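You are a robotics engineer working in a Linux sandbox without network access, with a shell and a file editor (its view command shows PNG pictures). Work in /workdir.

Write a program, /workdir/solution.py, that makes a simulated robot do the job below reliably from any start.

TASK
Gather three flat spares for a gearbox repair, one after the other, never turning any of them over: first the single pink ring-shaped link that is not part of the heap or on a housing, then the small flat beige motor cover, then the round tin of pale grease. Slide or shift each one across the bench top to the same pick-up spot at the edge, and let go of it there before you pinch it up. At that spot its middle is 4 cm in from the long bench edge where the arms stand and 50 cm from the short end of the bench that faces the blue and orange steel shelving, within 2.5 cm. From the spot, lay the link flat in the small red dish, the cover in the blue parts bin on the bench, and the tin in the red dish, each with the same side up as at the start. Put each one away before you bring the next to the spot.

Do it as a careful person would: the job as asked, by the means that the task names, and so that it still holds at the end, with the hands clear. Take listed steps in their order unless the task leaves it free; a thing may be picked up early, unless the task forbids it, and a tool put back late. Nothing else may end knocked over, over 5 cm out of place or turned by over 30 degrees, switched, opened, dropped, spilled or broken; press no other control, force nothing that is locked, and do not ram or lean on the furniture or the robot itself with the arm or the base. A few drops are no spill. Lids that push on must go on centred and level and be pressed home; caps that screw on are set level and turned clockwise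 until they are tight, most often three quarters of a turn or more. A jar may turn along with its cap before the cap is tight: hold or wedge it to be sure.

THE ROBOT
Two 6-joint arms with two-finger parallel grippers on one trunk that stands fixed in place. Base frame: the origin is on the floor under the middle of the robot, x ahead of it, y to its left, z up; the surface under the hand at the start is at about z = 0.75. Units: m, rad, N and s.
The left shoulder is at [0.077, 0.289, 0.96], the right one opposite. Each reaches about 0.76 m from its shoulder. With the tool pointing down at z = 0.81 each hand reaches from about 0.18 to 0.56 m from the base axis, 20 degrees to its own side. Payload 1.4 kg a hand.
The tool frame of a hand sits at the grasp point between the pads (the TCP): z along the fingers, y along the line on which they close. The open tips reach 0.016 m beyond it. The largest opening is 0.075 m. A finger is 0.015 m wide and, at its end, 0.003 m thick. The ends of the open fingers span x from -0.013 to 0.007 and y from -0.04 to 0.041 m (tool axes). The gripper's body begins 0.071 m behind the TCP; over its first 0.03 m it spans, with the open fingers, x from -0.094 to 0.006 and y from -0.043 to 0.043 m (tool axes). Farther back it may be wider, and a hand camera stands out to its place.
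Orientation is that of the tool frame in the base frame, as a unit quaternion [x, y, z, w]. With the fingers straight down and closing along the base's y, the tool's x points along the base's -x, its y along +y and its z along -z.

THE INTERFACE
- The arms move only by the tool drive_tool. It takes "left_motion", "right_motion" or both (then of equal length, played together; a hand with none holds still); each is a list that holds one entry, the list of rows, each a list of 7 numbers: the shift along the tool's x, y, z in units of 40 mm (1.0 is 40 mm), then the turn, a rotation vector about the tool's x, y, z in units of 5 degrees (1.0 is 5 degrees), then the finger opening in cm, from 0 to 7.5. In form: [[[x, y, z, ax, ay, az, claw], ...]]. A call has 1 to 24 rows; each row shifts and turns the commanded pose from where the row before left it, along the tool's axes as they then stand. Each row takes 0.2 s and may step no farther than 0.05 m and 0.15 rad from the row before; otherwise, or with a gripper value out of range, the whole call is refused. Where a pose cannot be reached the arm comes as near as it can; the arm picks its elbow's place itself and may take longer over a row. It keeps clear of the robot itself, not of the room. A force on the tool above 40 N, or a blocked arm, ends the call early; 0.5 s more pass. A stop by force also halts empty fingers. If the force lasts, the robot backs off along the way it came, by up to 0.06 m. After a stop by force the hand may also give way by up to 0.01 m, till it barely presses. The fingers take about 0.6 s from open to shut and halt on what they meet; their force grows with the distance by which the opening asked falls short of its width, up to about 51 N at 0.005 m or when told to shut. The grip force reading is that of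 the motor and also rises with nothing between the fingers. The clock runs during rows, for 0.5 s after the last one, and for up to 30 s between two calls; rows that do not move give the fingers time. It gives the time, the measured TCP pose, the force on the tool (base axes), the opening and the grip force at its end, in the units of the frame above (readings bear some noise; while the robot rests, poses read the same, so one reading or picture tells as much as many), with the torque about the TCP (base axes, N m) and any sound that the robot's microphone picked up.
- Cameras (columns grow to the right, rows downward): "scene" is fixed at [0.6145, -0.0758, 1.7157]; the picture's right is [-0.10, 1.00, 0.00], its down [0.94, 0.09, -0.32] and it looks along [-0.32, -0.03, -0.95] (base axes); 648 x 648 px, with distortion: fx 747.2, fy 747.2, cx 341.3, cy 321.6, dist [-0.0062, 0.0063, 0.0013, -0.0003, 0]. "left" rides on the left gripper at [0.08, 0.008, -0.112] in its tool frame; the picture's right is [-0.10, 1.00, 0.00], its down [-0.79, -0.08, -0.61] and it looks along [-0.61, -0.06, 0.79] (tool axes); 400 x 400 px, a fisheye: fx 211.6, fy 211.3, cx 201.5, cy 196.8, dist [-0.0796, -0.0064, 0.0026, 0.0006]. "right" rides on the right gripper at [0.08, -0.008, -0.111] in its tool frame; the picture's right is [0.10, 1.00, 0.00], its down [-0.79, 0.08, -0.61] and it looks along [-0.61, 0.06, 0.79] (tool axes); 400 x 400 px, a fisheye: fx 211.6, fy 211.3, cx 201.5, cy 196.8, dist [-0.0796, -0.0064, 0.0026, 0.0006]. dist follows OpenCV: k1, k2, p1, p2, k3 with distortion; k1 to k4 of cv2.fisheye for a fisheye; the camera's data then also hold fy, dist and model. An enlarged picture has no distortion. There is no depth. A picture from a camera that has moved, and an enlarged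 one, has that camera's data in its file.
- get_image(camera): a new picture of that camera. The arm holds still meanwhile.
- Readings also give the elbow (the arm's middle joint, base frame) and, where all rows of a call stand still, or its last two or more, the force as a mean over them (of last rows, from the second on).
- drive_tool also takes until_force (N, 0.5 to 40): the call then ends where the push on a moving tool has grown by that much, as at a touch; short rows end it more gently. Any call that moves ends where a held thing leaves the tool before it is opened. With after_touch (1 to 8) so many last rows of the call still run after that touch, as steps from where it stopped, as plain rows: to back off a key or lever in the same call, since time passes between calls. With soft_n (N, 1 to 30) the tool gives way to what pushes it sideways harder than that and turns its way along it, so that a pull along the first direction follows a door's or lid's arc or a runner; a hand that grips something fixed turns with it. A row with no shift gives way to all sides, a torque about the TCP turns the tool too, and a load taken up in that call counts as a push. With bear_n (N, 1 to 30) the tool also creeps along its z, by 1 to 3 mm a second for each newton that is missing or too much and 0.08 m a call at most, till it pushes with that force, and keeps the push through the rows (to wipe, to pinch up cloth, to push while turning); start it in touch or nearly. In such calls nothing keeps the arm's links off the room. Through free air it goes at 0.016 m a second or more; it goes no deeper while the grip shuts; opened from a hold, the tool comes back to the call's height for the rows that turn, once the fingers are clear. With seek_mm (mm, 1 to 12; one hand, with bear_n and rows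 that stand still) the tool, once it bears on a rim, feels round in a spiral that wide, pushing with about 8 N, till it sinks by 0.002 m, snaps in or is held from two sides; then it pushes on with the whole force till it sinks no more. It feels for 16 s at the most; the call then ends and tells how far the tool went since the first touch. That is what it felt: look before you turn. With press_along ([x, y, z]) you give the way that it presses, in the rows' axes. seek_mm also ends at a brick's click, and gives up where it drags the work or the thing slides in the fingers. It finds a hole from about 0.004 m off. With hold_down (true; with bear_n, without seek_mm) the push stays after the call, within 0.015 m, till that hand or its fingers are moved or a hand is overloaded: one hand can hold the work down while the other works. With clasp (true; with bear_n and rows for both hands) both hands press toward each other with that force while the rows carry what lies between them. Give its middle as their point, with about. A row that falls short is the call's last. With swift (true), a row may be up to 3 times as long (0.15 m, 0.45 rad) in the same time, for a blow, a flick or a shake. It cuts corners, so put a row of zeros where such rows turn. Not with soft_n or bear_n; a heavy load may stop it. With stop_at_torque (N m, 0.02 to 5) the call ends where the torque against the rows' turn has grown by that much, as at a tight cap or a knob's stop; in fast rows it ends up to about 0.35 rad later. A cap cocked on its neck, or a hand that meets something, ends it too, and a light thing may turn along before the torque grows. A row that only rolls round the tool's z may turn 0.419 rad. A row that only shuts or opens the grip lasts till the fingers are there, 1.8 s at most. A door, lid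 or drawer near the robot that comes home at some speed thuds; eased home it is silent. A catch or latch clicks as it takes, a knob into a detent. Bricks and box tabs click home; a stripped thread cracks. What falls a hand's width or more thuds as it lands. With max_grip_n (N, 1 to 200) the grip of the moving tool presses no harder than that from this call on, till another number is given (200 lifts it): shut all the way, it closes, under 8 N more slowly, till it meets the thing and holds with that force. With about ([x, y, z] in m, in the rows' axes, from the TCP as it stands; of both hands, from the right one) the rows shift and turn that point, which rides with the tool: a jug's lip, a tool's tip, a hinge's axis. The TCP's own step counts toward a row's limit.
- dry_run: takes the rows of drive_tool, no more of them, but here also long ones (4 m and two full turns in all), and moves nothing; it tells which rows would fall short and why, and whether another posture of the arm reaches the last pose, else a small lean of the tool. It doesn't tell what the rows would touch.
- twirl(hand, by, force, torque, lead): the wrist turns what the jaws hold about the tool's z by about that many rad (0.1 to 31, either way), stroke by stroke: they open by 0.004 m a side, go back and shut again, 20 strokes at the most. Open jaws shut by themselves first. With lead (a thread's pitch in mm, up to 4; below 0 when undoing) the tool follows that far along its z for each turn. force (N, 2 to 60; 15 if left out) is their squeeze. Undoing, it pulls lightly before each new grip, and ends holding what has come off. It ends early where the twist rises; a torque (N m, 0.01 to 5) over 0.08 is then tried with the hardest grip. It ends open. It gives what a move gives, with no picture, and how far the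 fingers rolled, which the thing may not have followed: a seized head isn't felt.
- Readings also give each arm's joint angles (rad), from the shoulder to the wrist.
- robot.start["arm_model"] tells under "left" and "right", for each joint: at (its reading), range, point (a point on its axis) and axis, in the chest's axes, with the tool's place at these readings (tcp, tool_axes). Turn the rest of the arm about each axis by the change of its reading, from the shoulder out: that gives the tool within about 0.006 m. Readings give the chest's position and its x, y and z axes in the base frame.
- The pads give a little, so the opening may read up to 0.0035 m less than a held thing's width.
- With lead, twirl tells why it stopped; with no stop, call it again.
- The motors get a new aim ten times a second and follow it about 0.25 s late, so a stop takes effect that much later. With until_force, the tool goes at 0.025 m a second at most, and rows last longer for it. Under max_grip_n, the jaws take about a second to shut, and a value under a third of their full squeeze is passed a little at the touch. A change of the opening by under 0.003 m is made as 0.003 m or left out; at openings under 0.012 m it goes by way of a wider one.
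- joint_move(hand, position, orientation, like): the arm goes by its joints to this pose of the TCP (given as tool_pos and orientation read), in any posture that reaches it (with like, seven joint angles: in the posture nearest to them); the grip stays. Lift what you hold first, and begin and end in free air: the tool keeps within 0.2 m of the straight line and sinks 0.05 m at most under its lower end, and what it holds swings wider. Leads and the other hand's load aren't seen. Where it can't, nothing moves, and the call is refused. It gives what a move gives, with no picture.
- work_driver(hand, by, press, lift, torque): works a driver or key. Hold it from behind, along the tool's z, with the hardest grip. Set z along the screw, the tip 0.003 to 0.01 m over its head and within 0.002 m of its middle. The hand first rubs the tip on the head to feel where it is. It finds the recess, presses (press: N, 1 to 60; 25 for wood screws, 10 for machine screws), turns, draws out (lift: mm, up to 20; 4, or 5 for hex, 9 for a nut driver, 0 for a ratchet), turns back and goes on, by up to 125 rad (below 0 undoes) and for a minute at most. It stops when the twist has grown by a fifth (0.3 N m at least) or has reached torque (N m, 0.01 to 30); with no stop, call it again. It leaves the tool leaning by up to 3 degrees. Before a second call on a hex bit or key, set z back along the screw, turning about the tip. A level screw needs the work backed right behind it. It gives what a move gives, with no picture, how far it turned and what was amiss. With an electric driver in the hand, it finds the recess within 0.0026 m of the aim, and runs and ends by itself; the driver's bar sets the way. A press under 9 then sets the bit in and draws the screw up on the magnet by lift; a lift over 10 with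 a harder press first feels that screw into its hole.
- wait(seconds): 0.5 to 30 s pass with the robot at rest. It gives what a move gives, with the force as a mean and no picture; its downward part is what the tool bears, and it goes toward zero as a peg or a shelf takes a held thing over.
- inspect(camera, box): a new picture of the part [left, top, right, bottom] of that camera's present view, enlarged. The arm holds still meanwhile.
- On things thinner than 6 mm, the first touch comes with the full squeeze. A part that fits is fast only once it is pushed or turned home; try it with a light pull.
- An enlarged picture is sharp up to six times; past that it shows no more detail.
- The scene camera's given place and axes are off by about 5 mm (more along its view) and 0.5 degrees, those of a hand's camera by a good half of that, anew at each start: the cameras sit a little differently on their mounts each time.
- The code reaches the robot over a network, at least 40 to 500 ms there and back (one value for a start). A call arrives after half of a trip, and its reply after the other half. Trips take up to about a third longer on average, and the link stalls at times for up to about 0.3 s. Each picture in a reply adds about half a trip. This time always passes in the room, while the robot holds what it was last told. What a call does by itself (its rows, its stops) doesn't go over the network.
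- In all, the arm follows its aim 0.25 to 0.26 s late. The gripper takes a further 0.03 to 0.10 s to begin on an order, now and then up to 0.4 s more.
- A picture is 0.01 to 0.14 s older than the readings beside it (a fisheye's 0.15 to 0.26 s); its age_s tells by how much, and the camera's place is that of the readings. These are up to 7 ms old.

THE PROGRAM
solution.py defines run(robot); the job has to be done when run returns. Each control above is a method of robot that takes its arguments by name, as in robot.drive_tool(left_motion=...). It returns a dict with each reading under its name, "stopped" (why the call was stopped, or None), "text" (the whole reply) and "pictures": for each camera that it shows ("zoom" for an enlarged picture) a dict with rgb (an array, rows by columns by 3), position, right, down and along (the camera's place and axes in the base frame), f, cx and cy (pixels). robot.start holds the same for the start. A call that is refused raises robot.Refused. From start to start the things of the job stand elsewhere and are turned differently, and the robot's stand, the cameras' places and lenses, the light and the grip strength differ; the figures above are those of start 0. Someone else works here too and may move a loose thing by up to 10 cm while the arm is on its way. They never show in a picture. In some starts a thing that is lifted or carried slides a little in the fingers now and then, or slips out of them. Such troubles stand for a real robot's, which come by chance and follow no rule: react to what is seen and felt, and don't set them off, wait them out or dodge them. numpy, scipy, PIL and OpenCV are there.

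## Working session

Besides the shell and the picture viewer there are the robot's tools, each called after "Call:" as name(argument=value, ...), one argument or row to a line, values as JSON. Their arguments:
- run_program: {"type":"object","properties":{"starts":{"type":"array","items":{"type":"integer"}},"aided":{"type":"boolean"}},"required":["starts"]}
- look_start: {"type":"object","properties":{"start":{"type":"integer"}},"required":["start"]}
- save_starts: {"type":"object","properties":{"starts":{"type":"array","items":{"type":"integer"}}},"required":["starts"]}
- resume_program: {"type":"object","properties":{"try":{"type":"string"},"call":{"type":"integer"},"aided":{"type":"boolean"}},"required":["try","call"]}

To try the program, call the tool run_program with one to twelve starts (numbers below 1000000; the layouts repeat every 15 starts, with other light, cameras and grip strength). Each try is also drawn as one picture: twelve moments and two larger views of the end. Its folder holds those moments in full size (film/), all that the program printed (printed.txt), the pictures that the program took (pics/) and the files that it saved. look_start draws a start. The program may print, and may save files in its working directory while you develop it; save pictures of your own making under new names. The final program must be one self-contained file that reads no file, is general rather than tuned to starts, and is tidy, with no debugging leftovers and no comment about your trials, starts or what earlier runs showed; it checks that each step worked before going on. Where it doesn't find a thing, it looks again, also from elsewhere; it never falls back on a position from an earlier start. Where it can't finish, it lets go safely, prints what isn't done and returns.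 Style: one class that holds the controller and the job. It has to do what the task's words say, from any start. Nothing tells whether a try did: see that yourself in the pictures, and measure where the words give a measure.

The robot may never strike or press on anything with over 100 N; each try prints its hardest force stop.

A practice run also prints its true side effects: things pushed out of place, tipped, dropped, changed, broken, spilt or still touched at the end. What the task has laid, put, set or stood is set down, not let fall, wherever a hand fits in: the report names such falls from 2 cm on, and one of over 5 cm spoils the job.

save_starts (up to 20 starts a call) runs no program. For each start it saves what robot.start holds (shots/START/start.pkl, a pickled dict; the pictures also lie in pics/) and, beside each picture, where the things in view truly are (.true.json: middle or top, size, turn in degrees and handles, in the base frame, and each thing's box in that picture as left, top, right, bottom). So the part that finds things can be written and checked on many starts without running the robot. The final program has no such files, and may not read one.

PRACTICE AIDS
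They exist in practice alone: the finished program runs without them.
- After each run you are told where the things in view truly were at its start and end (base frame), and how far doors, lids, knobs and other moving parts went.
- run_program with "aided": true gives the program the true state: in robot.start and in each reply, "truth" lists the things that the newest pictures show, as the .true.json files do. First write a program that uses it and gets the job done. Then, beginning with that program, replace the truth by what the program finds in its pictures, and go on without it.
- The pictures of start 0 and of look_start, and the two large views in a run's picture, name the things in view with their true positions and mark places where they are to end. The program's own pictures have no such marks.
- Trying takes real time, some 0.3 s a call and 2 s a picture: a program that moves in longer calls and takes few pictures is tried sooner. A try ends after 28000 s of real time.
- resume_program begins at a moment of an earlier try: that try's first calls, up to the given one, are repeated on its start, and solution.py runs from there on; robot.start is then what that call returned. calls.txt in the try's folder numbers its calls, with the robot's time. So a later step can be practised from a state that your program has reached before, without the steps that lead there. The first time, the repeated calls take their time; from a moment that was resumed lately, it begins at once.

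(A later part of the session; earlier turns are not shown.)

Call:
run_program(
  starts=[181,183,186,190],
  aided=true,
)

```text
start 181: the program ran to its end; ended at 434 s after 314 calls; force stops 2, the hardest at 40 N; side effects: none; picture: runs/031_start181/film.png
truly, at the start (base frame, m): crank link middle [0.449, -0.081, 0.752], turned 90.0 degrees; bare bench strip top [0.395, 0.3, 0.75], turned 90.0 degrees; reject dish top [0.488, -0.008, 0.754], turned -75.0 degrees; motor cover middle [0.39, -0.049, 0.756], turned -35.0 degrees; pin bin top [0.535, -0.21, 0.754], turned 101.0 degrees; grease tin middle [0.322, 0.156, 0.76], turned 157.0 degrees; pin bin middle [0.535, -0.21, 0.787], turned 101.0 degrees; reject dish middle [0.488, -0.008, 0.762], turned -75.0 degrees; marker pen middle [0.66, 0.03, 0.759], turned 102.0 degrees; rubber stamp middle [0.7, -0.32, 0.789], turned -180.0 degrees; ink pad middle [0.625, -0.425, 0.758], turned 90.0 degrees
truly, at the end (base frame, m): crank link middle [0.359, -0.148, 0.752], turned 149.0 degrees; bare bench strip top [0.395, 0.3, 0.75], turned 90.0 degrees; reject dish top [0.488, -0.008, 0.754], turned -75.0 degrees; motor cover middle [0.39, -0.049, 0.756], turned -35.0 degrees; pin bin top [0.535, -0.21, 0.754], turned 101.0 degrees; grease tin middle [0.322, 0.156, 0.76], turned 157.0 degrees; bare housing middle [0.611, 0.446, 0.761], turned 81.0 degrees; pin bin middle [0.535, -0.21, 0.787], turned 101.0 degrees
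truly, parts that move: count key slides from 0 (shut) to 2 (open) mm: -0 at the start, -0 to -0 on the way, -0 at the end
34 the right hand stopped (stopped in row 2 (right hand): the f 151 tilt 0 | -28 ok 3 tilt 0 | 28 ok 110 tilt 0 | -28 ok 4 tilt 0 | 34 the right hand stopped (stopped in row 2 (right hand): the f 25 tilt 0 | -28 ok 3 tilt 0 |

start 183: the program ran to its end; ended at 335 s after 214 calls; force stops 0; side effects: parts bin was pushed out of place; picture: runs/031_start183/film.png
truly, at the start (base frame, m): crank link middle [0.313, -0.159, 0.752], turned -90.0 degrees; bare bench strip top [0.345, 0.25, 0.75], turned 90.0 degrees; reject dish top [0.426, -0.05, 0.754], turned 170.0 degrees; motor cover middle [0.257, 0.021, 0.756], turned -39.0 degrees; pin bin top [0.484, -0.285, 0.754], turned -74.0 degrees; grease tin middle [0.289, 0.094, 0.76], turned -31.0 degrees; reject dish middle [0.426, -0.05, 0.762], turned 170.0 degrees; pin bin middle [0.484, -0.285, 0.787], turned -74.0 degrees; marker pen middle [0.61, -0.02, 0.759], turned 102.0 degrees; rubber stamp middle [0.65, -0.37, 0.789], turned -180.0 degrees
truly, at the end (base frame, m): crank link middle [0.252, -0.113, 0.752], turned -127.0 degrees; bare bench strip top [0.345, 0.25, 0.75], turned 90.0 degrees; reject dish top [0.426, -0.05, 0.754], turned 170.0 degrees; motor cover middle [0.257, 0.021, 0.756], turned -39.0 degrees; pin bin top [0.343, -0.295, 0.754], turned -67.0 degrees; grease tin middle [0.289, 0.094, 0.76], turned -31.0 degrees; pin bin middle [0.343, -0.295, 0.787], turned -67.0 degrees; bare housing middle [0.561, 0.396, 0.761], turned 81.0 degrees; ink pad middle [0.575, -0.475, 0.758], turned 90.0 degrees
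truly, parts that move: count key slides from 0 (shut) to 2 (open) mm: -0 at the start, -0 to -0 on the way, -0 at the end; zero key slides from 0 (shut) to 2 (open) mm: -0 at the start, -0 to -0 on the way, -0 at the end
34 the hand's camera does not see it 151 tilt 0 | -28 the right hand is held up 121 tilt 0 | 28 ok 134 tilt 0 | -28 ok 106 tilt 0 | 34 ok 2 tilt 0 | -28 the hand's camera does not see it 107 tilt 0 |

start 186: the program ran to its end; ended at 277 s after 236 calls; force stops 0; side effects: none; picture: runs/031_start186/film.png
truly, at the start (base frame, m): crank link middle [0.477, 0.056, 0.752], turned -47.0 degrees; bare bench strip top [0.445, 0.35, 0.75], turned 90.0 degrees; reject dish top [0.555, 0.071, 0.754], turned -179.0 degrees; motor cover middle [0.391, 0.071, 0.756], turned 20.0 degrees; pin bin top [0.637, -0.109, 0.754], turned 100.0 degrees; grease tin middle [0.419, 0.226, 0.76], turned -131.0 degrees; reject dish middle [0.555, 0.071, 0.762], turned -179.0 degrees
truly, at the end (base frame, m): crank link middle [0.377, -0.031, 0.752], turned -112.0 degrees; bare bench strip top [0.445, 0.35, 0.75], turned 90.0 degrees; reject dish top [0.555, 0.071, 0.754], turned -179.0 degrees; motor cover middle [0.391, 0.071, 0.756], turned 20.0 degrees; pin bin top [0.637, -0.109, 0.754], turned 100.0 degrees; grease tin middle [0.419, 0.226, 0.76], turned -131.0 degrees
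34 ok 7 tilt 0 | -28 ok 85 tilt 0 | 28 ok 4 tilt 0 | -28 ok 2 tilt 0 | 34 ok 1 tilt 0 | -28 ok 70 tilt 0 |

start 190: the program ran to its end; ended at 305 s after 278 calls; force stops 0; side effects: none; picture: runs/031_start190/film.png
truly, at the start (base frame, m): crank link middle [0.344, -0.167, 0.752], turned -48.0 degrees; bare bench strip top [0.345, 0.25, 0.75], turned 90.0 degrees; reject dish top [0.471, -0.06, 0.754], turned -33.0 degrees; motor cover middle [0.262, 0.037, 0.756], turned 87.0 degrees; pin bin top [0.509, -0.246, 0.754], turned -80.0 degrees; grease tin middle [0.325, 0.059, 0.76], turned 105.0 degrees; reject dish middle [0.471, -0.06, 0.762], turned -33.0 degrees; pin bin middle [0.509, -0.246, 0.787], turned -80.0 degrees; marker pen middle [0.61, -0.02, 0.759], turned 102.0 degrees
truly, at the end (base frame, m): crank link middle [0.309, -0.189, 0.752], turned -5.0 degrees; bare bench strip top [0.345, 0.25, 0.75], turned 90.0 degrees; reject dish top [0.471, -0.06, 0.754], turned -33.0 degrees; motor cover middle [0.262, 0.037, 0.756], turned 87.0 degrees; pin bin top [0.509, -0.246, 0.754], turned -80.0 degrees; grease tin middle [0.325, 0.059, 0.76], turned 105.0 degrees; bare housing middle [0.561, 0.396, 0.761], turned 81.0 degrees; pin bin middle [0.509, -0.246, 0.787], turned -80.0 degrees; ink pad middle [0.575, -0.475, 0.758], turned 90.0 degrees; bare housing middle [0.559, 0.647, 0.761], turned 94.0 degrees; screw tray middle [0.615, 0.525, 0.758], turned 93.0 degrees
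truly, parts that move: count key slides from 0 (shut) to 2 (open) mm: -0 at the start, -0 to -0 on the way, -0 at the end
34 ok 7 tilt 0 | -28 ok 11 tilt 0 | 28 ok 46 tilt 0 | -28 ok 2 tilt 0 | 34 the fingers do not come down round it 104 tilt 0 | -28 ok 3 tilt 0 |
```

```bash
cd /workdir && ls runs | tail -30 && cut -c1-200 runs/031_start183/dev.txt | head -150
```

```text
024_start175
024_start177
024_start178
024_start179
025_start1005
025_start1006
025_start1007
025_start1008
025_start1009
025_start1010
025_start1011
025_start1012
025_start1013
025_start1014
026_start1005
026_start1014
027_start1005
028_start1005
029_start182
029_start187
029_start188
029_start189
030_start182
030_start187
030_start188
030_start189
031_start181
031_start183
031_start186
031_start190
start  |link [313.0 -159.0 752.0] y-90 t0 |spot [250.0 -100.0] |cover [257.0 21.0 756.0] y-39 t0 |tin [289.0 94.0 760.0] y-31 t0 |dish [426.0 -50.0 762.0] y170 t0 |bin [484.0 -285.0 787.0] y-74 t0
== withdraw
    1 t4 l n16 [247.6 449.1 984.3 0 -0] lag [-2.4 -0.9 -0.7] g75.0/0 F [-2 -2 -3]  
    2 t7 r n10 [245.9 -449.3 987.6 -0 -0] lag [-4.1 0.7 2.6] g75.0/0 F [-2  2 -2]  
    3 get_image scene 
    4 inspect scene [388, 163, 563, 337] 
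   note dish () True [424.3 -44.1 750.0 171 1] d[-1.7 5.9] cands 0.98/1.01/0.98 (0.1s)
    5 inspect scene [368, 206, 647, 484] 
   note bin () False  cands 0.98/0.34/0.98 (0.1s)
    6 inspect scene [428, 327, 528, 427] 
   note link () True [310.5 -154.8 750.0 -73 1] d[-2.5 4.2] cands 0.96/1.02/0.96 (0.1s)
    7 inspect scene [275, 240, 404, 369] 
   note cover () True [256.0 26.2 750.0 141 1] d[-1.0 5.2] cands 0.94/0.98/0.94 (0.0s)
    8 inspect scene [260, 191, 371, 302] 
   note tin () True [287.6 99.2 750.0 53 1] d[-1.4 5.2] cands 0.98/1.01/0.98 (0.0s)
   survey dish[424.3 -44.1 750.0 171 1] d[-1.7 5.9] link[310.5 -154.8 750.0 -73 1] d[-2.5 4.2] cover[256.0 26.2 750.0 141 1] d[-1.0 5.2] tin[287.6 99.2 750.0 53 1] d[-1.4 5.2] (0.9s)
== calibrate left
    9 t14 l n7 [293.1 330.0 930.9 -0 1] lag [3.1 0.0 0.9] g75.0/0 F [0 0 2]  
    10 get_image left 
    11 inspect left [127, 97, 270, 240] 
    12 get_image left 
   align left dish,cover,tin d [-0.3 10.6 13.1] shift [-0.3 10.6 13.1] turn [-0.6  2.   1. ]
    13 t19 l n8 [305.4 183.9 910.1 -17 -0] lag [-4.6 3.9 0.1] g75.0/0 F [-4  2 -1]  
    14 get_image left 
   align left dish,link,cover,tin d [-0.7 -0.2 -7.7] shift [-1.0 10.3 5.4] turn [0.9 2.1 1.4]
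== calibrate right
    15 t23 l n12 [248.4 449.3 984.7 0 -0] lag [-1.6 -0.7 -0.3] g75.0/0 F [-3 -3 -2]  
    16 t25 r n7 [291.7 -332.9 932.8 0 0] lag [1.7 -2.9 2.8] g75.0/0 F [0 0 2]  
    17 get_image right 
    18 inspect right [130, 95, 274, 239] 
    19 get_image right 
   align right dish,link,cover,tin d [-2.6 5.4 10.6] shift [-2.6 5.4 10.6] turn [-0.6 -0.4 -0.6]
    20 t30 r n7 [307.2 -178.7 911.3 17 -0] lag [-2.8 1.3 1.3] g75.0/0 F [-3 -2 -1]  
    21 get_image right 
   align right dish,link,cover,tin d [2.4 1.2 -5.0] shift [-0.2 6.6 5.6] turn [-1.  -0.  -0.7]
    22 t33 r n6 [297.2 -250.5 988.1 0 5] lag [-2.8 -0.5 -1.9] g75.0/0 F [-1  1 -2]  
    23 get_image right 
   align right dish,link,cover,tin,edge d [-3.8 2.3 2.1] shift [-4.0 8.9 7.7] turn [-0.7 -0.5 -0.3]
   prepare spot [248.4 -106.6 750.0] edge [208.6 207.9] mounts [-1.8 -6.4 9.7] [2.5 -1.2 -1.6] spot err [0.1 -11.3] (1.9s)
== withdraw
    24 t36 r n9 [249.1 -449.0 986.9 -0 0] lag [-0.9 1.0 1.9] g75.0/0 F [-2  2 -2]  
== locate
    25 get_image scene 
    26 inspect scene [368, 205, 647, 484] 
   note bin () False  cands 0.98/0.34/0.98 (0.1s)
   survey dish[424.3 -44.1 750.0 171 1] d[-1.7 5.9] link[310.5 -154.8 750.0 -73 1] d[-2.5 4.2] cover[256.0 26.2 750.0 141 1] d[-1.0 5.2] tin[287.6 99.2 750.0 53 1] d[-1.4 5.2] (0.4s)
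== slide_to_spot link dish
   plan_slide left [313.0 -163.1 753.1 -74 34] cost 9.5 path [279.6 -139.1 753.1 -89 34] [246.3 -115.1 753.1 -104 34] (1.9s)
    27 t46 l n24 [315.2 -164.1 795.3 -74 34] lag [2.2 -0.9 7.2] g0.0/39 F [-2  3  3]   |link [355.0 -139.0 752.0] y-80 t0
    28 t47 l n1 [315.4 -163.9 795.3 -74 34] lag [2.4 -0.7 7.2] g0.0/40 F [-1  1  2]   |link [401.0 -118.0 752.0] y-81 t0
    29 get_image scene 
    30 inspect scene [368, 203, 647, 482] 
   note bin () False  cands 0.98/0.34/0.98 (0.1s)
   survey dish[424.3 -44.1 750.0 171 1] d[-1.7 5.9] link?[310.5 -154.8 750.0 -73 1] d[-90.5 -36.8] cover[256.0 26.2 750.0 141 1] d[-1.0 5.2] tin?[287.6 99.2 750.0 53 1] d[-1.4 5.2] (0.3s)
    31 get_image left 
   align left dish d [2.7 10.0 -11.4] shift [1.7 20.4 -6.0] turn [1.2 2.5 0.1]
   note link (0.004,) True [398.9 -115.8 750.0 -68 1] d[-2.1 2.2] cands 0.74/1.11/0.74 (0.1s)
   note tin (0.004,) False  cands  (0.1s)
   note link () True [398.9 -115.8 750.0 -68 1] d[-2.1 2.2] cands 0.74/1.11/0.74 (0.1s)
   plan_slide right [398.7 -115.1 753.1 111 34] cost 9.1 path [323.6 -110.5 753.1 96 34] [248.5 -105.9 753.1 81 34] (1.9s)
    32 t54 l n5 [315.9 -147.8 846.3 -75 33] lag [0.2 5.3 -8.7] g0.0/40 F [ 0  1 -3]  
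    33 t59 l n23 [248.1 448.5 986.2 0 0] lag [-1.9 -1.5 1.2] g75.0/0 F [-2 -2 -3]  
    34 t65 r n24 [387.9 -145.1 865.6 103 31] lag [-10.8 -30.0 77.5] g0.0/40 F [-3 -2  0]  
    35 t67 r n6 [401.8 -116.2 793.8 111 34] lag [3.1 -1.1 5.8] g0.0/40 F [ 0 -1  1]  
    36 get_image scene 
   survey dish[424.3 -44.1 750.0 171 1] d[-1.7 5.9] link[398.9 -115.8 750.0 -68 1] d[-2.1 2.2] cover[256.0 26.2 750.0 141 1] d[-1.0 5.2] tin[287.6 99.2 750.0 53 1] d[-1.4 5.2] (0.2s)
    37 get_image right 
   align right dish,cover,edge d [1.4 -7.4 -4.2] shift [-2.6 1.5 3.5] turn [-0.2 -0.8 -1.2]
   note link () False  cands  (0.0s)
  !! hover_over the hand's camera does not see it
  !! slide_to_spot the hand's camera does not see it
== withdraw
    38 t71 r n5 [398.6 -124.6 848.0 110 34] lag [-1.4 -2.1 -7.0] g0.0/40 F [ 4  0 -1]  
    39 t77 r n24 [261.5 -422.7 974.1 9 3] lag [11.5 27.3 -10.9] g75.0/0 F [-4  3 -4]  
    40 t78 r n4 [250.4 -448.1 983.5 0 0] lag [0.4 1.9 -1.5] g75.0/0 F [-2  1 -2]  
== locate
    41 get_image scene 
    42 inspect scene [368, 206, 647, 484] 
   note bin () False  cands 0.99/0.34/0.99 (0.1s)
   survey dish[424.3 -44.1 750.0 171 1] d[-1.7 5.9] link[398.9 -115.8 750.0 -68 1] d[-2.1 2.2] cover[256.0 26.2 750.0 141 1] d[-1.0 5.2] tin[287.6 99.2 750.0 53 1] d[-1.4 5.2] (0.4s)
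== withdraw
== locate
    43 get_image scene 
    44 inspect scene [368, 205, 647, 483] 
   note bin () False  cands 0.99/0.34/0.99 (0.1s)
   survey dish[424.3 -44.1 750.0 171 1] d[-1.7 5.9] link[398.9 -115.8 750.0 -68 1] d[-2.1 2.2] cover[256.0 26.2 750.0 141 1] d[-1.0 5.2] tin[287.6 99.2 750.0 53 1] d[-1.4 5.2] (0.4s)
== slide_to_spot link dish
   plan_slide right [397.0 -114.9 752.6 -54 -28] cost 6.8 path [351.9 -155.1 752.6 -61 -28] [306.8 -195.3 752.6 -69 -28] (1.3s)
    45 t88 r n20 [398.0 -113.4 811.1 -54 -27] lag [1.0 1.5 23.5] g0.0/40 F [-6 -1  9]   |bin [485.0 -285.0 787.0] y-74 t0
    46 get_image scene 
   survey dish[424.3 -44.1 750.0 171 1] d[-1.7 5.9] link[398.9 -115.8 750.0 -68 1] d[-2.1 2.2] cover[256.0 26.2 750.0 141 1] d[-1.0 5.2] tin[287.6 99.2 750.0 53 1] d[-1.4 5.2] (0.3s)
    47 get_image right 
   align right dish,link,cover,tin,edge d [2.8 2.0 0.7] shift [0.1 3.6 4.2] turn [-0.4 -0.2 -0.1]
   note link () True [397.8 -114.6 750.0 -70 1] d[-3.2 3.4] cands 0.92/0.96/0.92 (0.1s)
   hover_over right [395.8 -113.7 752.6 -54 -28] cost 6.8 (1.9s)
== pinch link
   plan_approach [0.0 0.0 11.0] (0.0s)
    48 t92 r n4 [402.3 -110.6 811.8 -53 -28] lag [5.5 3.7 35.5] g0.0/40 F [ 3  1 15]  
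  !! pinch the right hand is held up
  !! slide_to_spot the right hand is held up
== withdraw
    49 t94 r n5 [397.1 -114.4 851.9 -54 -0] lag [0.4 -0.1 -3.1] g0.0/40 F [-2 -1 -1]  
    50 t98 r n15 [250.0 -448.2 982.0 -0 -0] lag [-0.0 1.8 -3.0] g75.0/0 F [-1  1 -3]  
== locate
    51 get_image scene 
    52 inspect scene [368, 205, 647, 483] 
   note bin () False  cands 0.98/0.33/0.98 (0.1s)
   survey dish[424.3 -44.1 750.0 171 1] d[-1.7 5.9] link[397.8 -114.6 750.0 -70 1] d[-3.2 3.4] cover[256.0 26.2 750.0 141 1] d[-1.0 5.2] tin[287.6 99.2 750.0 53 1] d[-1.4 5.2] (0.4s)
== withdraw
== locate
    53 get_image scene 
    54 inspect scene [368, 206, 647, 484] 
   note bin () False  cands 0.98/0.34/0.98 (0.1s)
   survey dish[424.3 -44.1 750.0 171 1] d[-1.7 5.9] link[397.8 -114.6 750.0 -70 1] d[-3.2 3.4] cover[256.0 26.2 750.0 141 1] d[-1.0 5.2] tin[287.6 99.2 750.0 53 1] d[-1.4 5.2] (0.4s)
== slide_to_spot link dish
   plan_slide right [397.9 -114.8 752.6 109 28] cost 7.9 path [323.1 -110.9 752.6 94 28] [248.4 -106.9 752.6 79 28] (2.0s)
    55 t109 r n24 [386.6 -143.8 867.2 100 26] lag [-11.4 -29.0 79.6] g0.0/38 F [-8 -2  0]  
    56 t111 r n6 [403.0 -115.1 791.8 109 28] lag [5.1 -0.3 4.3] g0.0/38 F [1 0 1]  
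    57 get_image scene 
   survey dish[424.3 -44.1 750.0 171 1] d[-1.7 5.9] link[397.8 -114.6 750.0 -70 1] d[-3.2 3.4] cover[256.0 26.2 750.0 141 1] d[-1.0 5.2] tin[287.6 99.2 750.0 53 1] d[-1.4 5.2] (0.2s)
    58 get_image right 
   align right dish,link,cover,edge d [-1.5 -0.7 -1.5] shift [-1.4 2.9 2.8] turn [-0.  -0.6 -0.7]
   note link () True [397.3 -114.1 750.0 -65 1] d[-3.7 3.9] cands 0.86/1.12/0.86 (0.2s)
   hover_over right [397.8 -114.2 752.6 109 28] cost 7.9 (2.6s)
== pinch link
   plan_approach [0.0 0.0 11.0] (0.0s)
    59 t114 r n3 [397.9 -115.0 782.1 109 28] lag [3.7 -0.5 4.9] g0.0/39 F [ 0 -1  1]  
    60 t116 r n2 [398.6 -114.0 776.5 109 28] lag [4.5 0.1 5.4] g0.0/39 F [3 0 2]  
    61 t117 r n2 [397.0 -114.7 771.4 109 28] lag [3.3 -0.5 4.6] g0.0/39 F [-2  0  2]  
    62 t118 r n1 [397.2 -114.0 768.0 109 28] lag [3.0 -0.2 4.2] g0.0/38 F [-1  0  3]  
    63 t119 r n1 [398.4 -114.4 765.9 109 28] lag [3.9 -0.4 5.1] g0.0/38 F [0 0 3]  
    64 t121 r n1 [398.2 -113.4 763.9 109 28] lag [4.1 0.4 6.1] g0.0/38 F [0 0 1]  
    65 t122 r n1 [397.9 -113.8 759.8 109 28] lag [4.0 0.5 5.8] g0.0/38 F [0 0 3]  
    66 t123 r n1 [398.1 -113.8 756.5 109 28] lag [4.2 0.7 5.5] g0.0/38 F [0 0 2]  
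    67 t124 r n1 [397.2 -114.1 755.1 109 28] lag [3.5 0.6 7.1] g0.0/38 F [ 0 -1  3]  
    68 t125 r n1 [397.3 -114.2 755.0 109 28] lag [3.3 0.6 10.0] g0.0/38 F [-1  0  4]  
    69 t126 r n1 [397.4 -114.6 754.8 109 28] lag [3.1 0.2 12.8] g0.0/39 F [-3 -1  5]  
    70 t128 r n1 [397.5 -114.9 755.4 109 28] lag [3.2 -0.1 3.6] g0.0/39 F [-1  0  1]  
   touch right dz 2.8
    71 t129 r n3 [393.4 -112.8 770.1 108 28] lag [-2.6 -2.4 -4.5] g0.0/38 F [ 3  1 -3]   |link [396.0 -120.0 752.0] y-84 t0
    72 t130 r n2 [395.7 -113.3 770.2 108 28] lag [-2.9 -2.1 1.4] g0.0/38 F [-3  0  1]  
    73 t132 r n1 [398.3 -112.9 768.5 109 28] lag [-1.5 -1.1 2.7] g0.0/38 F [-4  0  1]  
    74 t133 r n2 [401.9 -111.4 767.3 109 28] lag [2.4 1.2 6.8] g0.0/39 F [0 0 2]  
    75 t134 r n1 [397.8 -114.2 763.5 109 28] lag [0.8 0.1 4.0] g0.0/38 F [1 2 1]  
    76 t135 r n1 [399.6 -113.5 761.3 109 28] lag [2.6 0.8 5.5] g0.0/39 F [0 1 2]  
    77 t136 r n1 [398.2 -114.1 757.8 109 28] lag [2.2 0.7 5.0] g0.0/39 F [-2  0  2]  
    78 t138 r n1 [398.8 -113.8 755.5 109 28] lag [3.1 1.0 5.7] g0.0/39 F [0 0 2]  
    79 t139 r n1 [398.3 -114.1 754.8 109 28] lag [3.2 1.0 8.0] g0.0/39 F [1 1 3]  
    80 t140 r n1 [398.3 -114.1 754.6 109 28] lag [3.5 1.1 10.8] g0.0/38 F [ 0 -1  4]  
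    81 t141 r n1 [398.3 -114.1 755.1 109 28] lag [3.5 1.1 3.5] g0.0/38 F [0 1 2]  
```

```bash
cd /workdir && cat p1_geometry.py
```

```text
"""Gather a link, a motor cover and a grease tin by way of a pick-up spot at the bench edge.

The scene camera maps the bench. Each hand camera is fitted to that map, which tells where the
fingertips truly are. All positions are in the frame of that map.

A place (of a thing) is [x, y, z of its foot, yaw, side], where side is -1 for the mirror image.
A pose (of a hand) is [x, y, z of the fingertips, yaw, lean]. The hand's own axes are: toward the
heels of the wedge-shaped fingers, along the closing line, and up. A positive lean lifts the heels.
"""
import itertools
from types import SimpleNamespace

import cv2
import numpy as np
from scipy import ndimage
from scipy.optimize import least_squares
from scipy.spatial.transform import Rotation

# The job
ORDER = (("link", "dish"), ("cover", "bin"), ("tin", "dish"))
SPOT_FROM_EDGE = 0.04
SPOT_FROM_END = 0.50
SPOT_TOLERANCE = 0.008
STEPS_PER_SPARE = 12

# The robot and its bench; the shelving stands off the bench's end on the robot's right
BENCH_Z = 0.75
TRAVEL_Z = BENCH_Z + 0.105
FLOOR_THICKNESS = 0.004
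WALL_THICKNESS = 0.003
SIDES = {"left": 1, "right": -1}
PLATE_FRONT, PLATE_TOP = 0.17, 0.895
TIP_IN_TOOL = np.array([0.0015, 0.0, 0.016])
TIP_CORNER_IN_TOOL = np.array([0.0066, 0.0, 0.0157])
SIGHT_IN_TOOL = np.array([-0.52, 0.0, 0.85])
SIGHT_LINE = np.linspace([0, 0, 0.003], [-0.078, 0, 0.128], 25)
TIP_HALF_WIDTH, TIP_THICKNESS = 0.0055, 0.0035
HAND_TO_TOOL = np.diag([-1.0, 1.0, -1.0])
FULL_OPENING = 0.075
RELEASE_PLAY, SLIDE_PLAY = 0.006, 0.014
MAX_ROWS, MAX_SHIFT, MAX_TURN = 24, 0.045, 0.14
MAX_LAG, BLOCKED_LAG, TOUCH_LAG = 0.016, 0.013, 0.010
LANDING_SLACK = 0.012
FREE_LAG = np.array([0.007, 0.007, 0.006, 0.03, 0.03])

# Poses of the left hand; the right hand takes their mirror images
PARK_POSE = np.array([0.25, 0.45, 0.985, 0.0, 0.0])
OVERVIEW_POSE = np.array([0.30, 0.25, 0.99, 0.0, 0.1])
LOOK_POSES = np.array([[0.29, 0.33, 0.93, 0.0, 0.0], [0.31, 0.18, 0.91, -0.3, 0.0],
                       [0.42, 0.14, 0.98, 0.0, 0.5], [0.40, 0.0, 0.91, -0.4, 0.3]])

# Planning
LEANS = np.radians([-20, -10, 0, 6, 12, 17, 22, 28])
STEEP_LEANS = np.radians([-20, 17, 22, 28])
YAWS = np.radians(np.arange(-180, 180, 15))
SLIGHT_SKEWS, WIDE_SKEWS = np.radians([0, -11, 11, -22, 22]), np.radians([-45, 45, -68, 68, 90])
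DETOURS = (0, 0.025, -0.025, 0.05, -0.05, 0.08, -0.08, 0.12, -0.12)
HOVER = 0.035
CARRY_ROOM = 0.018
RISK_LIMIT, RESCUE_COST, BLIND_COST = 16.0, 6.0, 4.0

# Seeing: the errors (shift, turn) of a hand's pose before and after calibration, and what makes a find sure
RAW_ERROR, FINE_ERROR = (0.02, 0.08), (0.006, 0.025)
SURE_OVERLAP, SURE_SUM = 0.72, 1.45


def rounded_box(length, width, radius, z, centre=(0.0, 0.0)):
    """Points round a level rectangle with rounded corners."""
    corners = []
    for quarter, sign in enumerate(((1, 1), (-1, 1), (-1, -1), (1, -1))):
        angle = (np.linspace(0, 1, 7) + quarter) * np.pi / 2
        middle = np.add(centre, np.multiply(sign, [length / 2 - radius, width / 2 - radius]))
        corners.append(middle + radius * np.c_[np.cos(angle), np.sin(angle)])
    flat = np.vstack(corners)
    return np.c_[flat, np.full(len(flat), z)]


def disc(radius, z, centre=(0.0, 0.0)):
    return rounded_box(2 * radius, 2 * radius, radius, z, centre)


# size, foot, radius and height give a thing's bulk; body holds the corners of its coloured part.
# A spare is pinched across its width, turned by twist, hold ahead of its middle, with the tips at tip_height.
# The fingers come down at opening, may miss by leeway (along, across), squeeze with grip (N) and take one of
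# the leans, of which lean_cost tells how much a steep one is to be avoided.
# rescue (opening, turns, leans) gets a spare out of a tight place: the link is hooked by the low corner of the
# shut fingertips in its ring, and the cover is pinched far askew or lengthwise.
THINGS = {
    "dish": SimpleNamespace(
        size=(0.100, 0.070), foot=(0.086, 0.056), radius=0.007, height=0.025, hollow=True,
        body=np.vstack([rounded_box(0.0995, 0.0695, 0.006, 0.025), rounded_box(0.086, 0.056, 0.006, 0)])),
    "bin": SimpleNamespace(
        size=(0.200, 0.150), foot=(0.192, 0.142), radius=0.007, height=0.075, hollow=True,
        body=np.vstack([rounded_box(0.199, 0.149, 0.006, 0.075), rounded_box(0.191, 0.141, 0.006, 0)])),
    "link": SimpleNamespace(
        size=(0.030, 0.0166), foot=(0.030, 0.0166), radius=0.004, height=0.003, hollow=False,
        body=np.vstack([disc(0.0039, 0.0015, (-0.0109, 0.0044)), disc(0.0027, 0.0015, (0.0121, 0.0056)),
                        disc(0.0074, 0.0015, (0.0030, -0.0009)), disc(0.0074, 0.0015, (0.0052, 0.0007))]),
        twist=0.25, hold=0.004, tip_height=0.0, opening=0.028, leeway=(0.002, 0.004), grip=5, lean_cost=15.0,
        leans=LEANS[:-1], rescue=(0.0, YAWS, STEEP_LEANS)),
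    "cover": SimpleNamespace(
        size=(0.056, 0.036), foot=(0.056, 0.036), radius=0.004, height=0.012, hollow=False,
        body=np.vstack([rounded_box(0.052, 0.035, 0.002, z) for z in (0.0045, 0.012)]),
        twist=0.0, hold=0.0, tip_height=0.003, opening=0.052, leeway=(0.006, 0.006), grip=6, lean_cost=2.0,
        leans=LEANS, rescue=(0.074, np.r_[WIDE_SKEWS, WIDE_SKEWS + np.pi], LEANS)),
    "tin": SimpleNamespace(
        size=(0.042, 0.042), foot=(0.042, 0.042), radius=0.021, height=0.020, hollow=False,
        body=disc(0.020, 0.0194),
        twist=0.0, hold=0.0, tip_height=0.008, opening=0.056, leeway=(0.004, 0.005), grip=7, lean_cost=2.0,
        leans=LEANS, rescue=None),
}
DISH_FLOOR, DISH_MOUTH = rounded_box(0.086, 0.056, 0.006, 0.006), rounded_box(0.092, 0.062, 0.006, 0.025)


# ---------------------------------------------------------------- geometry

def wrap(angle):
    return (angle + np.pi) % (2 * np.pi) - np.pi


def heading(yaw):
    return np.stack([np.cos(yaw), np.sin(yaw)], axis=-1)


def distance(a, b):
    """The level distance between two points, places or poses."""
    return float(np.hypot(a[0] - b[0], a[1] - b[1]))


def at_height(pose, z):
    return np.r_[pose[:2], z, pose[3:]]


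def raised(pose, by):
    return at_height(pose, pose[2] + by)


def put(points, place):
    """Points of a thing, from its own frame to the map."""
    cos, sin = heading(place[3])
    return (points * [1, place[4], 1]) @ np.array([[cos, sin, 0], [-sin, cos, 0], [0, 0, 1]]) + place[:3]


def hand_axes(poses):
    """The hand's axes as matrix columns, for one pose or many."""
    return Rotation.from_euler("ZY", np.asarray(poses)[..., 3:5] * [1, -1]).as_matrix()


def at_poses(poses, points):
    """For each pose, where points that are given in the hand's axes lie in the map."""
    return poses[:, None, :3] + points @ hand_axes(poses).transpose(0, 2, 1)


def finger_points(gap):
    """Points that outline the fingers, in the hand's axes."""
    points = []
    for up in (0, 0.005, 0.010, 0.015, 0.021, 0.028, 0.036, 0.045, 0.055, 0.066, 0.082):
        heel = np.interp(up, (0, 0.045, 0.057, 0.066), (TIP_HALF_WIDTH, 0.048, 0.064, 0.096))
        thickness = np.interp(up, (0, 0.027, 0.066, 0.082), (0.003, 0.0075, 0.029, 0.034))
        for ahead in np.linspace(-TIP_HALF_WIDTH, heel, 2 + int(heel / 0.012)):
            for across in (gap / 2, gap / 2 + thickness):
                points += [(ahead, across, up), (ahead, -across, up)]
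    return np.array(points)


def hand_points(gap):
    """Points that outline the fingers, the gripper's body and its camera, in the hand's axes."""
    body = itertools.product(np.linspace(-0.006, 0.096, 7), np.linspace(-0.047, 0.047, 7), (0.082,))
    camera = itertools.product((-0.112, -0.094, -0.075), (-0.026, 0.026), (0.122, 0.145))
    return np.vstack([finger_points(gap), *body, *camera])


def in_hand(pose, place):
    """A place as seen from the fingertips, in level axes that turn with the hand."""
    cos, sin = heading(pose[3])
    x, y, z = place[:3] - pose[:3]
    return np.array([x * cos + y * sin, y * cos - x * sin, z, place[3] - pose[3], place[4]])


def under_hand(pose, held):
    """The place of a held spare; the reverse of in_hand."""
    return np.r_[put(held[None, :3], np.r_[pose[:4], 1])[0], pose[3] + held[3], held[4]]


def load_outline(poses, name, held):
    """For each pose, points that cover the foot of a held spare."""
    thing = THINGS[name]
    rim = rounded_box(*thing.size, thing.radius, 0)[::2]
    foot = np.vstack([rim, (rim + np.roll(rim, 1, axis=0)) / 2, rim[::2] / 2, np.zeros(3)])
    return at_poses(poses * [1, 1, 1, 1, 0], put(foot, held))


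def outline(poses, name, gap, held):
    """For each pose, points that outline the hand and the spare that it holds, if any."""
    points = at_poses(poses, hand_points(gap))
    return points if held is None else np.concatenate([points, load_outline(poses, name, held)], axis=1)


def box_distance(points, place, half_length, half_width, radius):
    """The level distance from a rounded rectangle at a place; below zero inside."""
    cos, sin = heading(place[3])
    x, y = points[..., 0] - place[0], points[..., 1] - place[1]
    along = np.abs(x * cos + y * sin) - half_length + radius
    across = np.abs(y * cos - x * sin) - half_width + radius
    return prism_distance(along, across) - radius


def prism_distance(beside, above):
    return np.hypot(np.maximum(beside, 0), np.maximum(above, 0)) + np.minimum(np.maximum(beside, above), 0)


def lies_in(points, container, place):
    thing = THINGS[container]
    return box_distance(np.asarray(points), place, thing.size[0] / 2, thing.size[1] / 2, thing.radius) < 0


def room_for(poses, points, places):
    """For each pose, the distance of its points from the nearest thing or container wall; below zero within.

    To be safe, a container's corners count as sharp from outside and as round from inside.
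    """
    room = np.full(len(poses), 0.05)
    for name, place in places.items():
        thing = THINGS[name]
        near = np.linalg.norm(poses[:, :2] - place[:2], axis=1) < thing.size[0] + 0.1
        low = points[near][:, points[..., 2].min(axis=0) < place[2] + thing.height + 0.03]
        if low.size:
            up = low[..., 2] - place[2]
            inside = (lies_in(poses[near], name, place) & thing.hollow)[:, None]
            share = np.where(inside, np.clip(up / thing.height, 0, 1), 1)
            halves = [(foot + (top - foot) * share) / 2 for foot, top in zip(thing.foot, thing.size)]
            radius = inside * thing.radius if thing.hollow else thing.radius
            beside = box_distance(low, place, *halves, radius)
            beside = np.where(inside, -beside - WALL_THICKNESS, beside)
            room[near] = np.minimum(room[near], prism_distance(beside, up - thing.height).min(axis=1))
    return room


def has_moved(name, place, other, by):
    """Whether two places of a thing differ by more than a distance, at its middle or by a turn at its ends."""
    symmetry = {"link": 1, "tin": 0}.get(name, 2)
    turn = abs(wrap(symmetry * (place[3] - other[3]))) / max(symmetry, 1)
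    return max(distance(place, other), turn * THINGS[name].size[0] / 2) > by


def pinch_pose(name, place, yaw, lean):
    """The hand's pose for pinching a spare at a place; leaning tips meet a thin one only near their low corner."""
    thing = THINGS[name]
    corner = 1.75 * TIP_HALF_WIDTH * lean - 0.001 if thing.tip_height == 0 else 0
    z = place[2] + thing.tip_height + TIP_HALF_WIDTH * abs(np.sin(lean))
    return np.r_[place[:2] + thing.hold * heading(place[3]) + corner * heading(yaw), z, yaw, lean]


def poses_over(points, yaws, lean, held):
    """The hand's poses, at each of the yaws, that bring the foot of a held spare to each of the points."""
    offsets = np.array([put(held[None, :3], np.array([0, 0, 0, yaw, 1]))[0] for yaw in yaws])
    tips = (np.atleast_2d(points)[:, None] - offsets).reshape(-1, 3)
    return np.c_[tips, np.resize(yaws, len(tips)), np.full(len(tips), lean)]


def between(start, end, step):
    """Evenly spaced poses after start, up to end; a turn counts as much as a shift at 0.12 m."""
    change = end - start
    count = int(max(np.linalg.norm(change[:3]), 0.12 * np.linalg.norm(change[3:])) / step) + 1
    return start + np.outer(np.arange(1, count + 1) / count, change)


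def shortfall(value, wanted, unit):
    """A cost that grows as a value falls short of what is wanted."""
    return (np.maximum(wanted - value, 0) / unit) ** 2


def aloft(poses):
    """Poses brought up to the height of travel, with the heels no lower than the tips."""
    return np.maximum(poses, [-np.inf, -np.inf, TRAVEL_Z, -np.inf, 0])


def arm_shape(model, chest):
    """The lengths and the wrist's limit that decide an arm's reach, from its joint model."""
    points, axes = np.array(model["point"]), np.array(model["axis"])
    wrist = points[6] + axes[6] * ((points[5] - points[6]) @ axes[6])
    links = np.array([points[3] - points[1], points[4] - points[3], wrist - points[4]])
    lengths = np.linalg.norm(links, axis=1)
    return SimpleNamespace(
        base=points[0, :2] + chest[:2],
        shoulder=(distance(points[1], points[0]), points[1, 2] + chest[2]),
        lengths=lengths,
        wrist=HAND_TO_TOOL @ (np.array(model["tool_axes"]) @ (wrist - model["tcp"]) - TIP_IN_TOOL),
        max_bend=np.arccos(links[1] @ links[2] / lengths[1:].prod()) + model["range"][4][1] - model["at"][4])


def posture(arm, poses):
    """For each pose: the share of its full length to which an arm stretches, and its wrist's bend and roll."""
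    shape, axes = arm.shape, arm.turn.T @ hand_axes(poses)
    upper, fore, last = shape.lengths
    wrist = poses[:, :3] - arm.shift + axes @ shape.wrist
    outward = wrist[:, :2] - shape.base
    radius = np.linalg.norm(outward, axis=1)
    tilt = np.arctan2((axes[:, :2, 2] * outward).sum(axis=1) / radius, axes[:, 2, 2])
    out, up = radius + last * np.sin(tilt) - shape.shoulder[0], wrist[:, 2] + last * np.cos(tilt) - shape.shoulder[1]
    span = np.hypot(out, up)
    dip = np.arccos(np.minimum((fore ** 2 + span ** 2 - upper ** 2) / (2 * fore * span), 1)) - np.arctan2(up, out)
    yaws = poses[:, 3] - np.arctan2(arm.turn[1, 0], arm.turn[0, 0])
    return span / (upper + fore), np.pi / 2 + tilt - dip, yaws - np.arctan2(outward[:, 1], outward[:, 0])


def strain(arm, poses, rise):
    """For each pose, a cost for coming near the arm's limits: there, after a plumb rise, or aloft."""
    stretch, _, roll = posture(arm, poses)
    bend = posture(arm, poses + [0, 0, rise, 0, 0])[1]
    return (shortfall(1 - stretch, 0.07, 0.02) + shortfall(1 - posture(arm, aloft(poses))[0], 0.04, 0.015)
            + shortfall(arm.shape.max_bend - bend, 0.13, 0.025)
            + shortfall(-np.abs(roll), -np.radians(92), np.radians(7)))
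```

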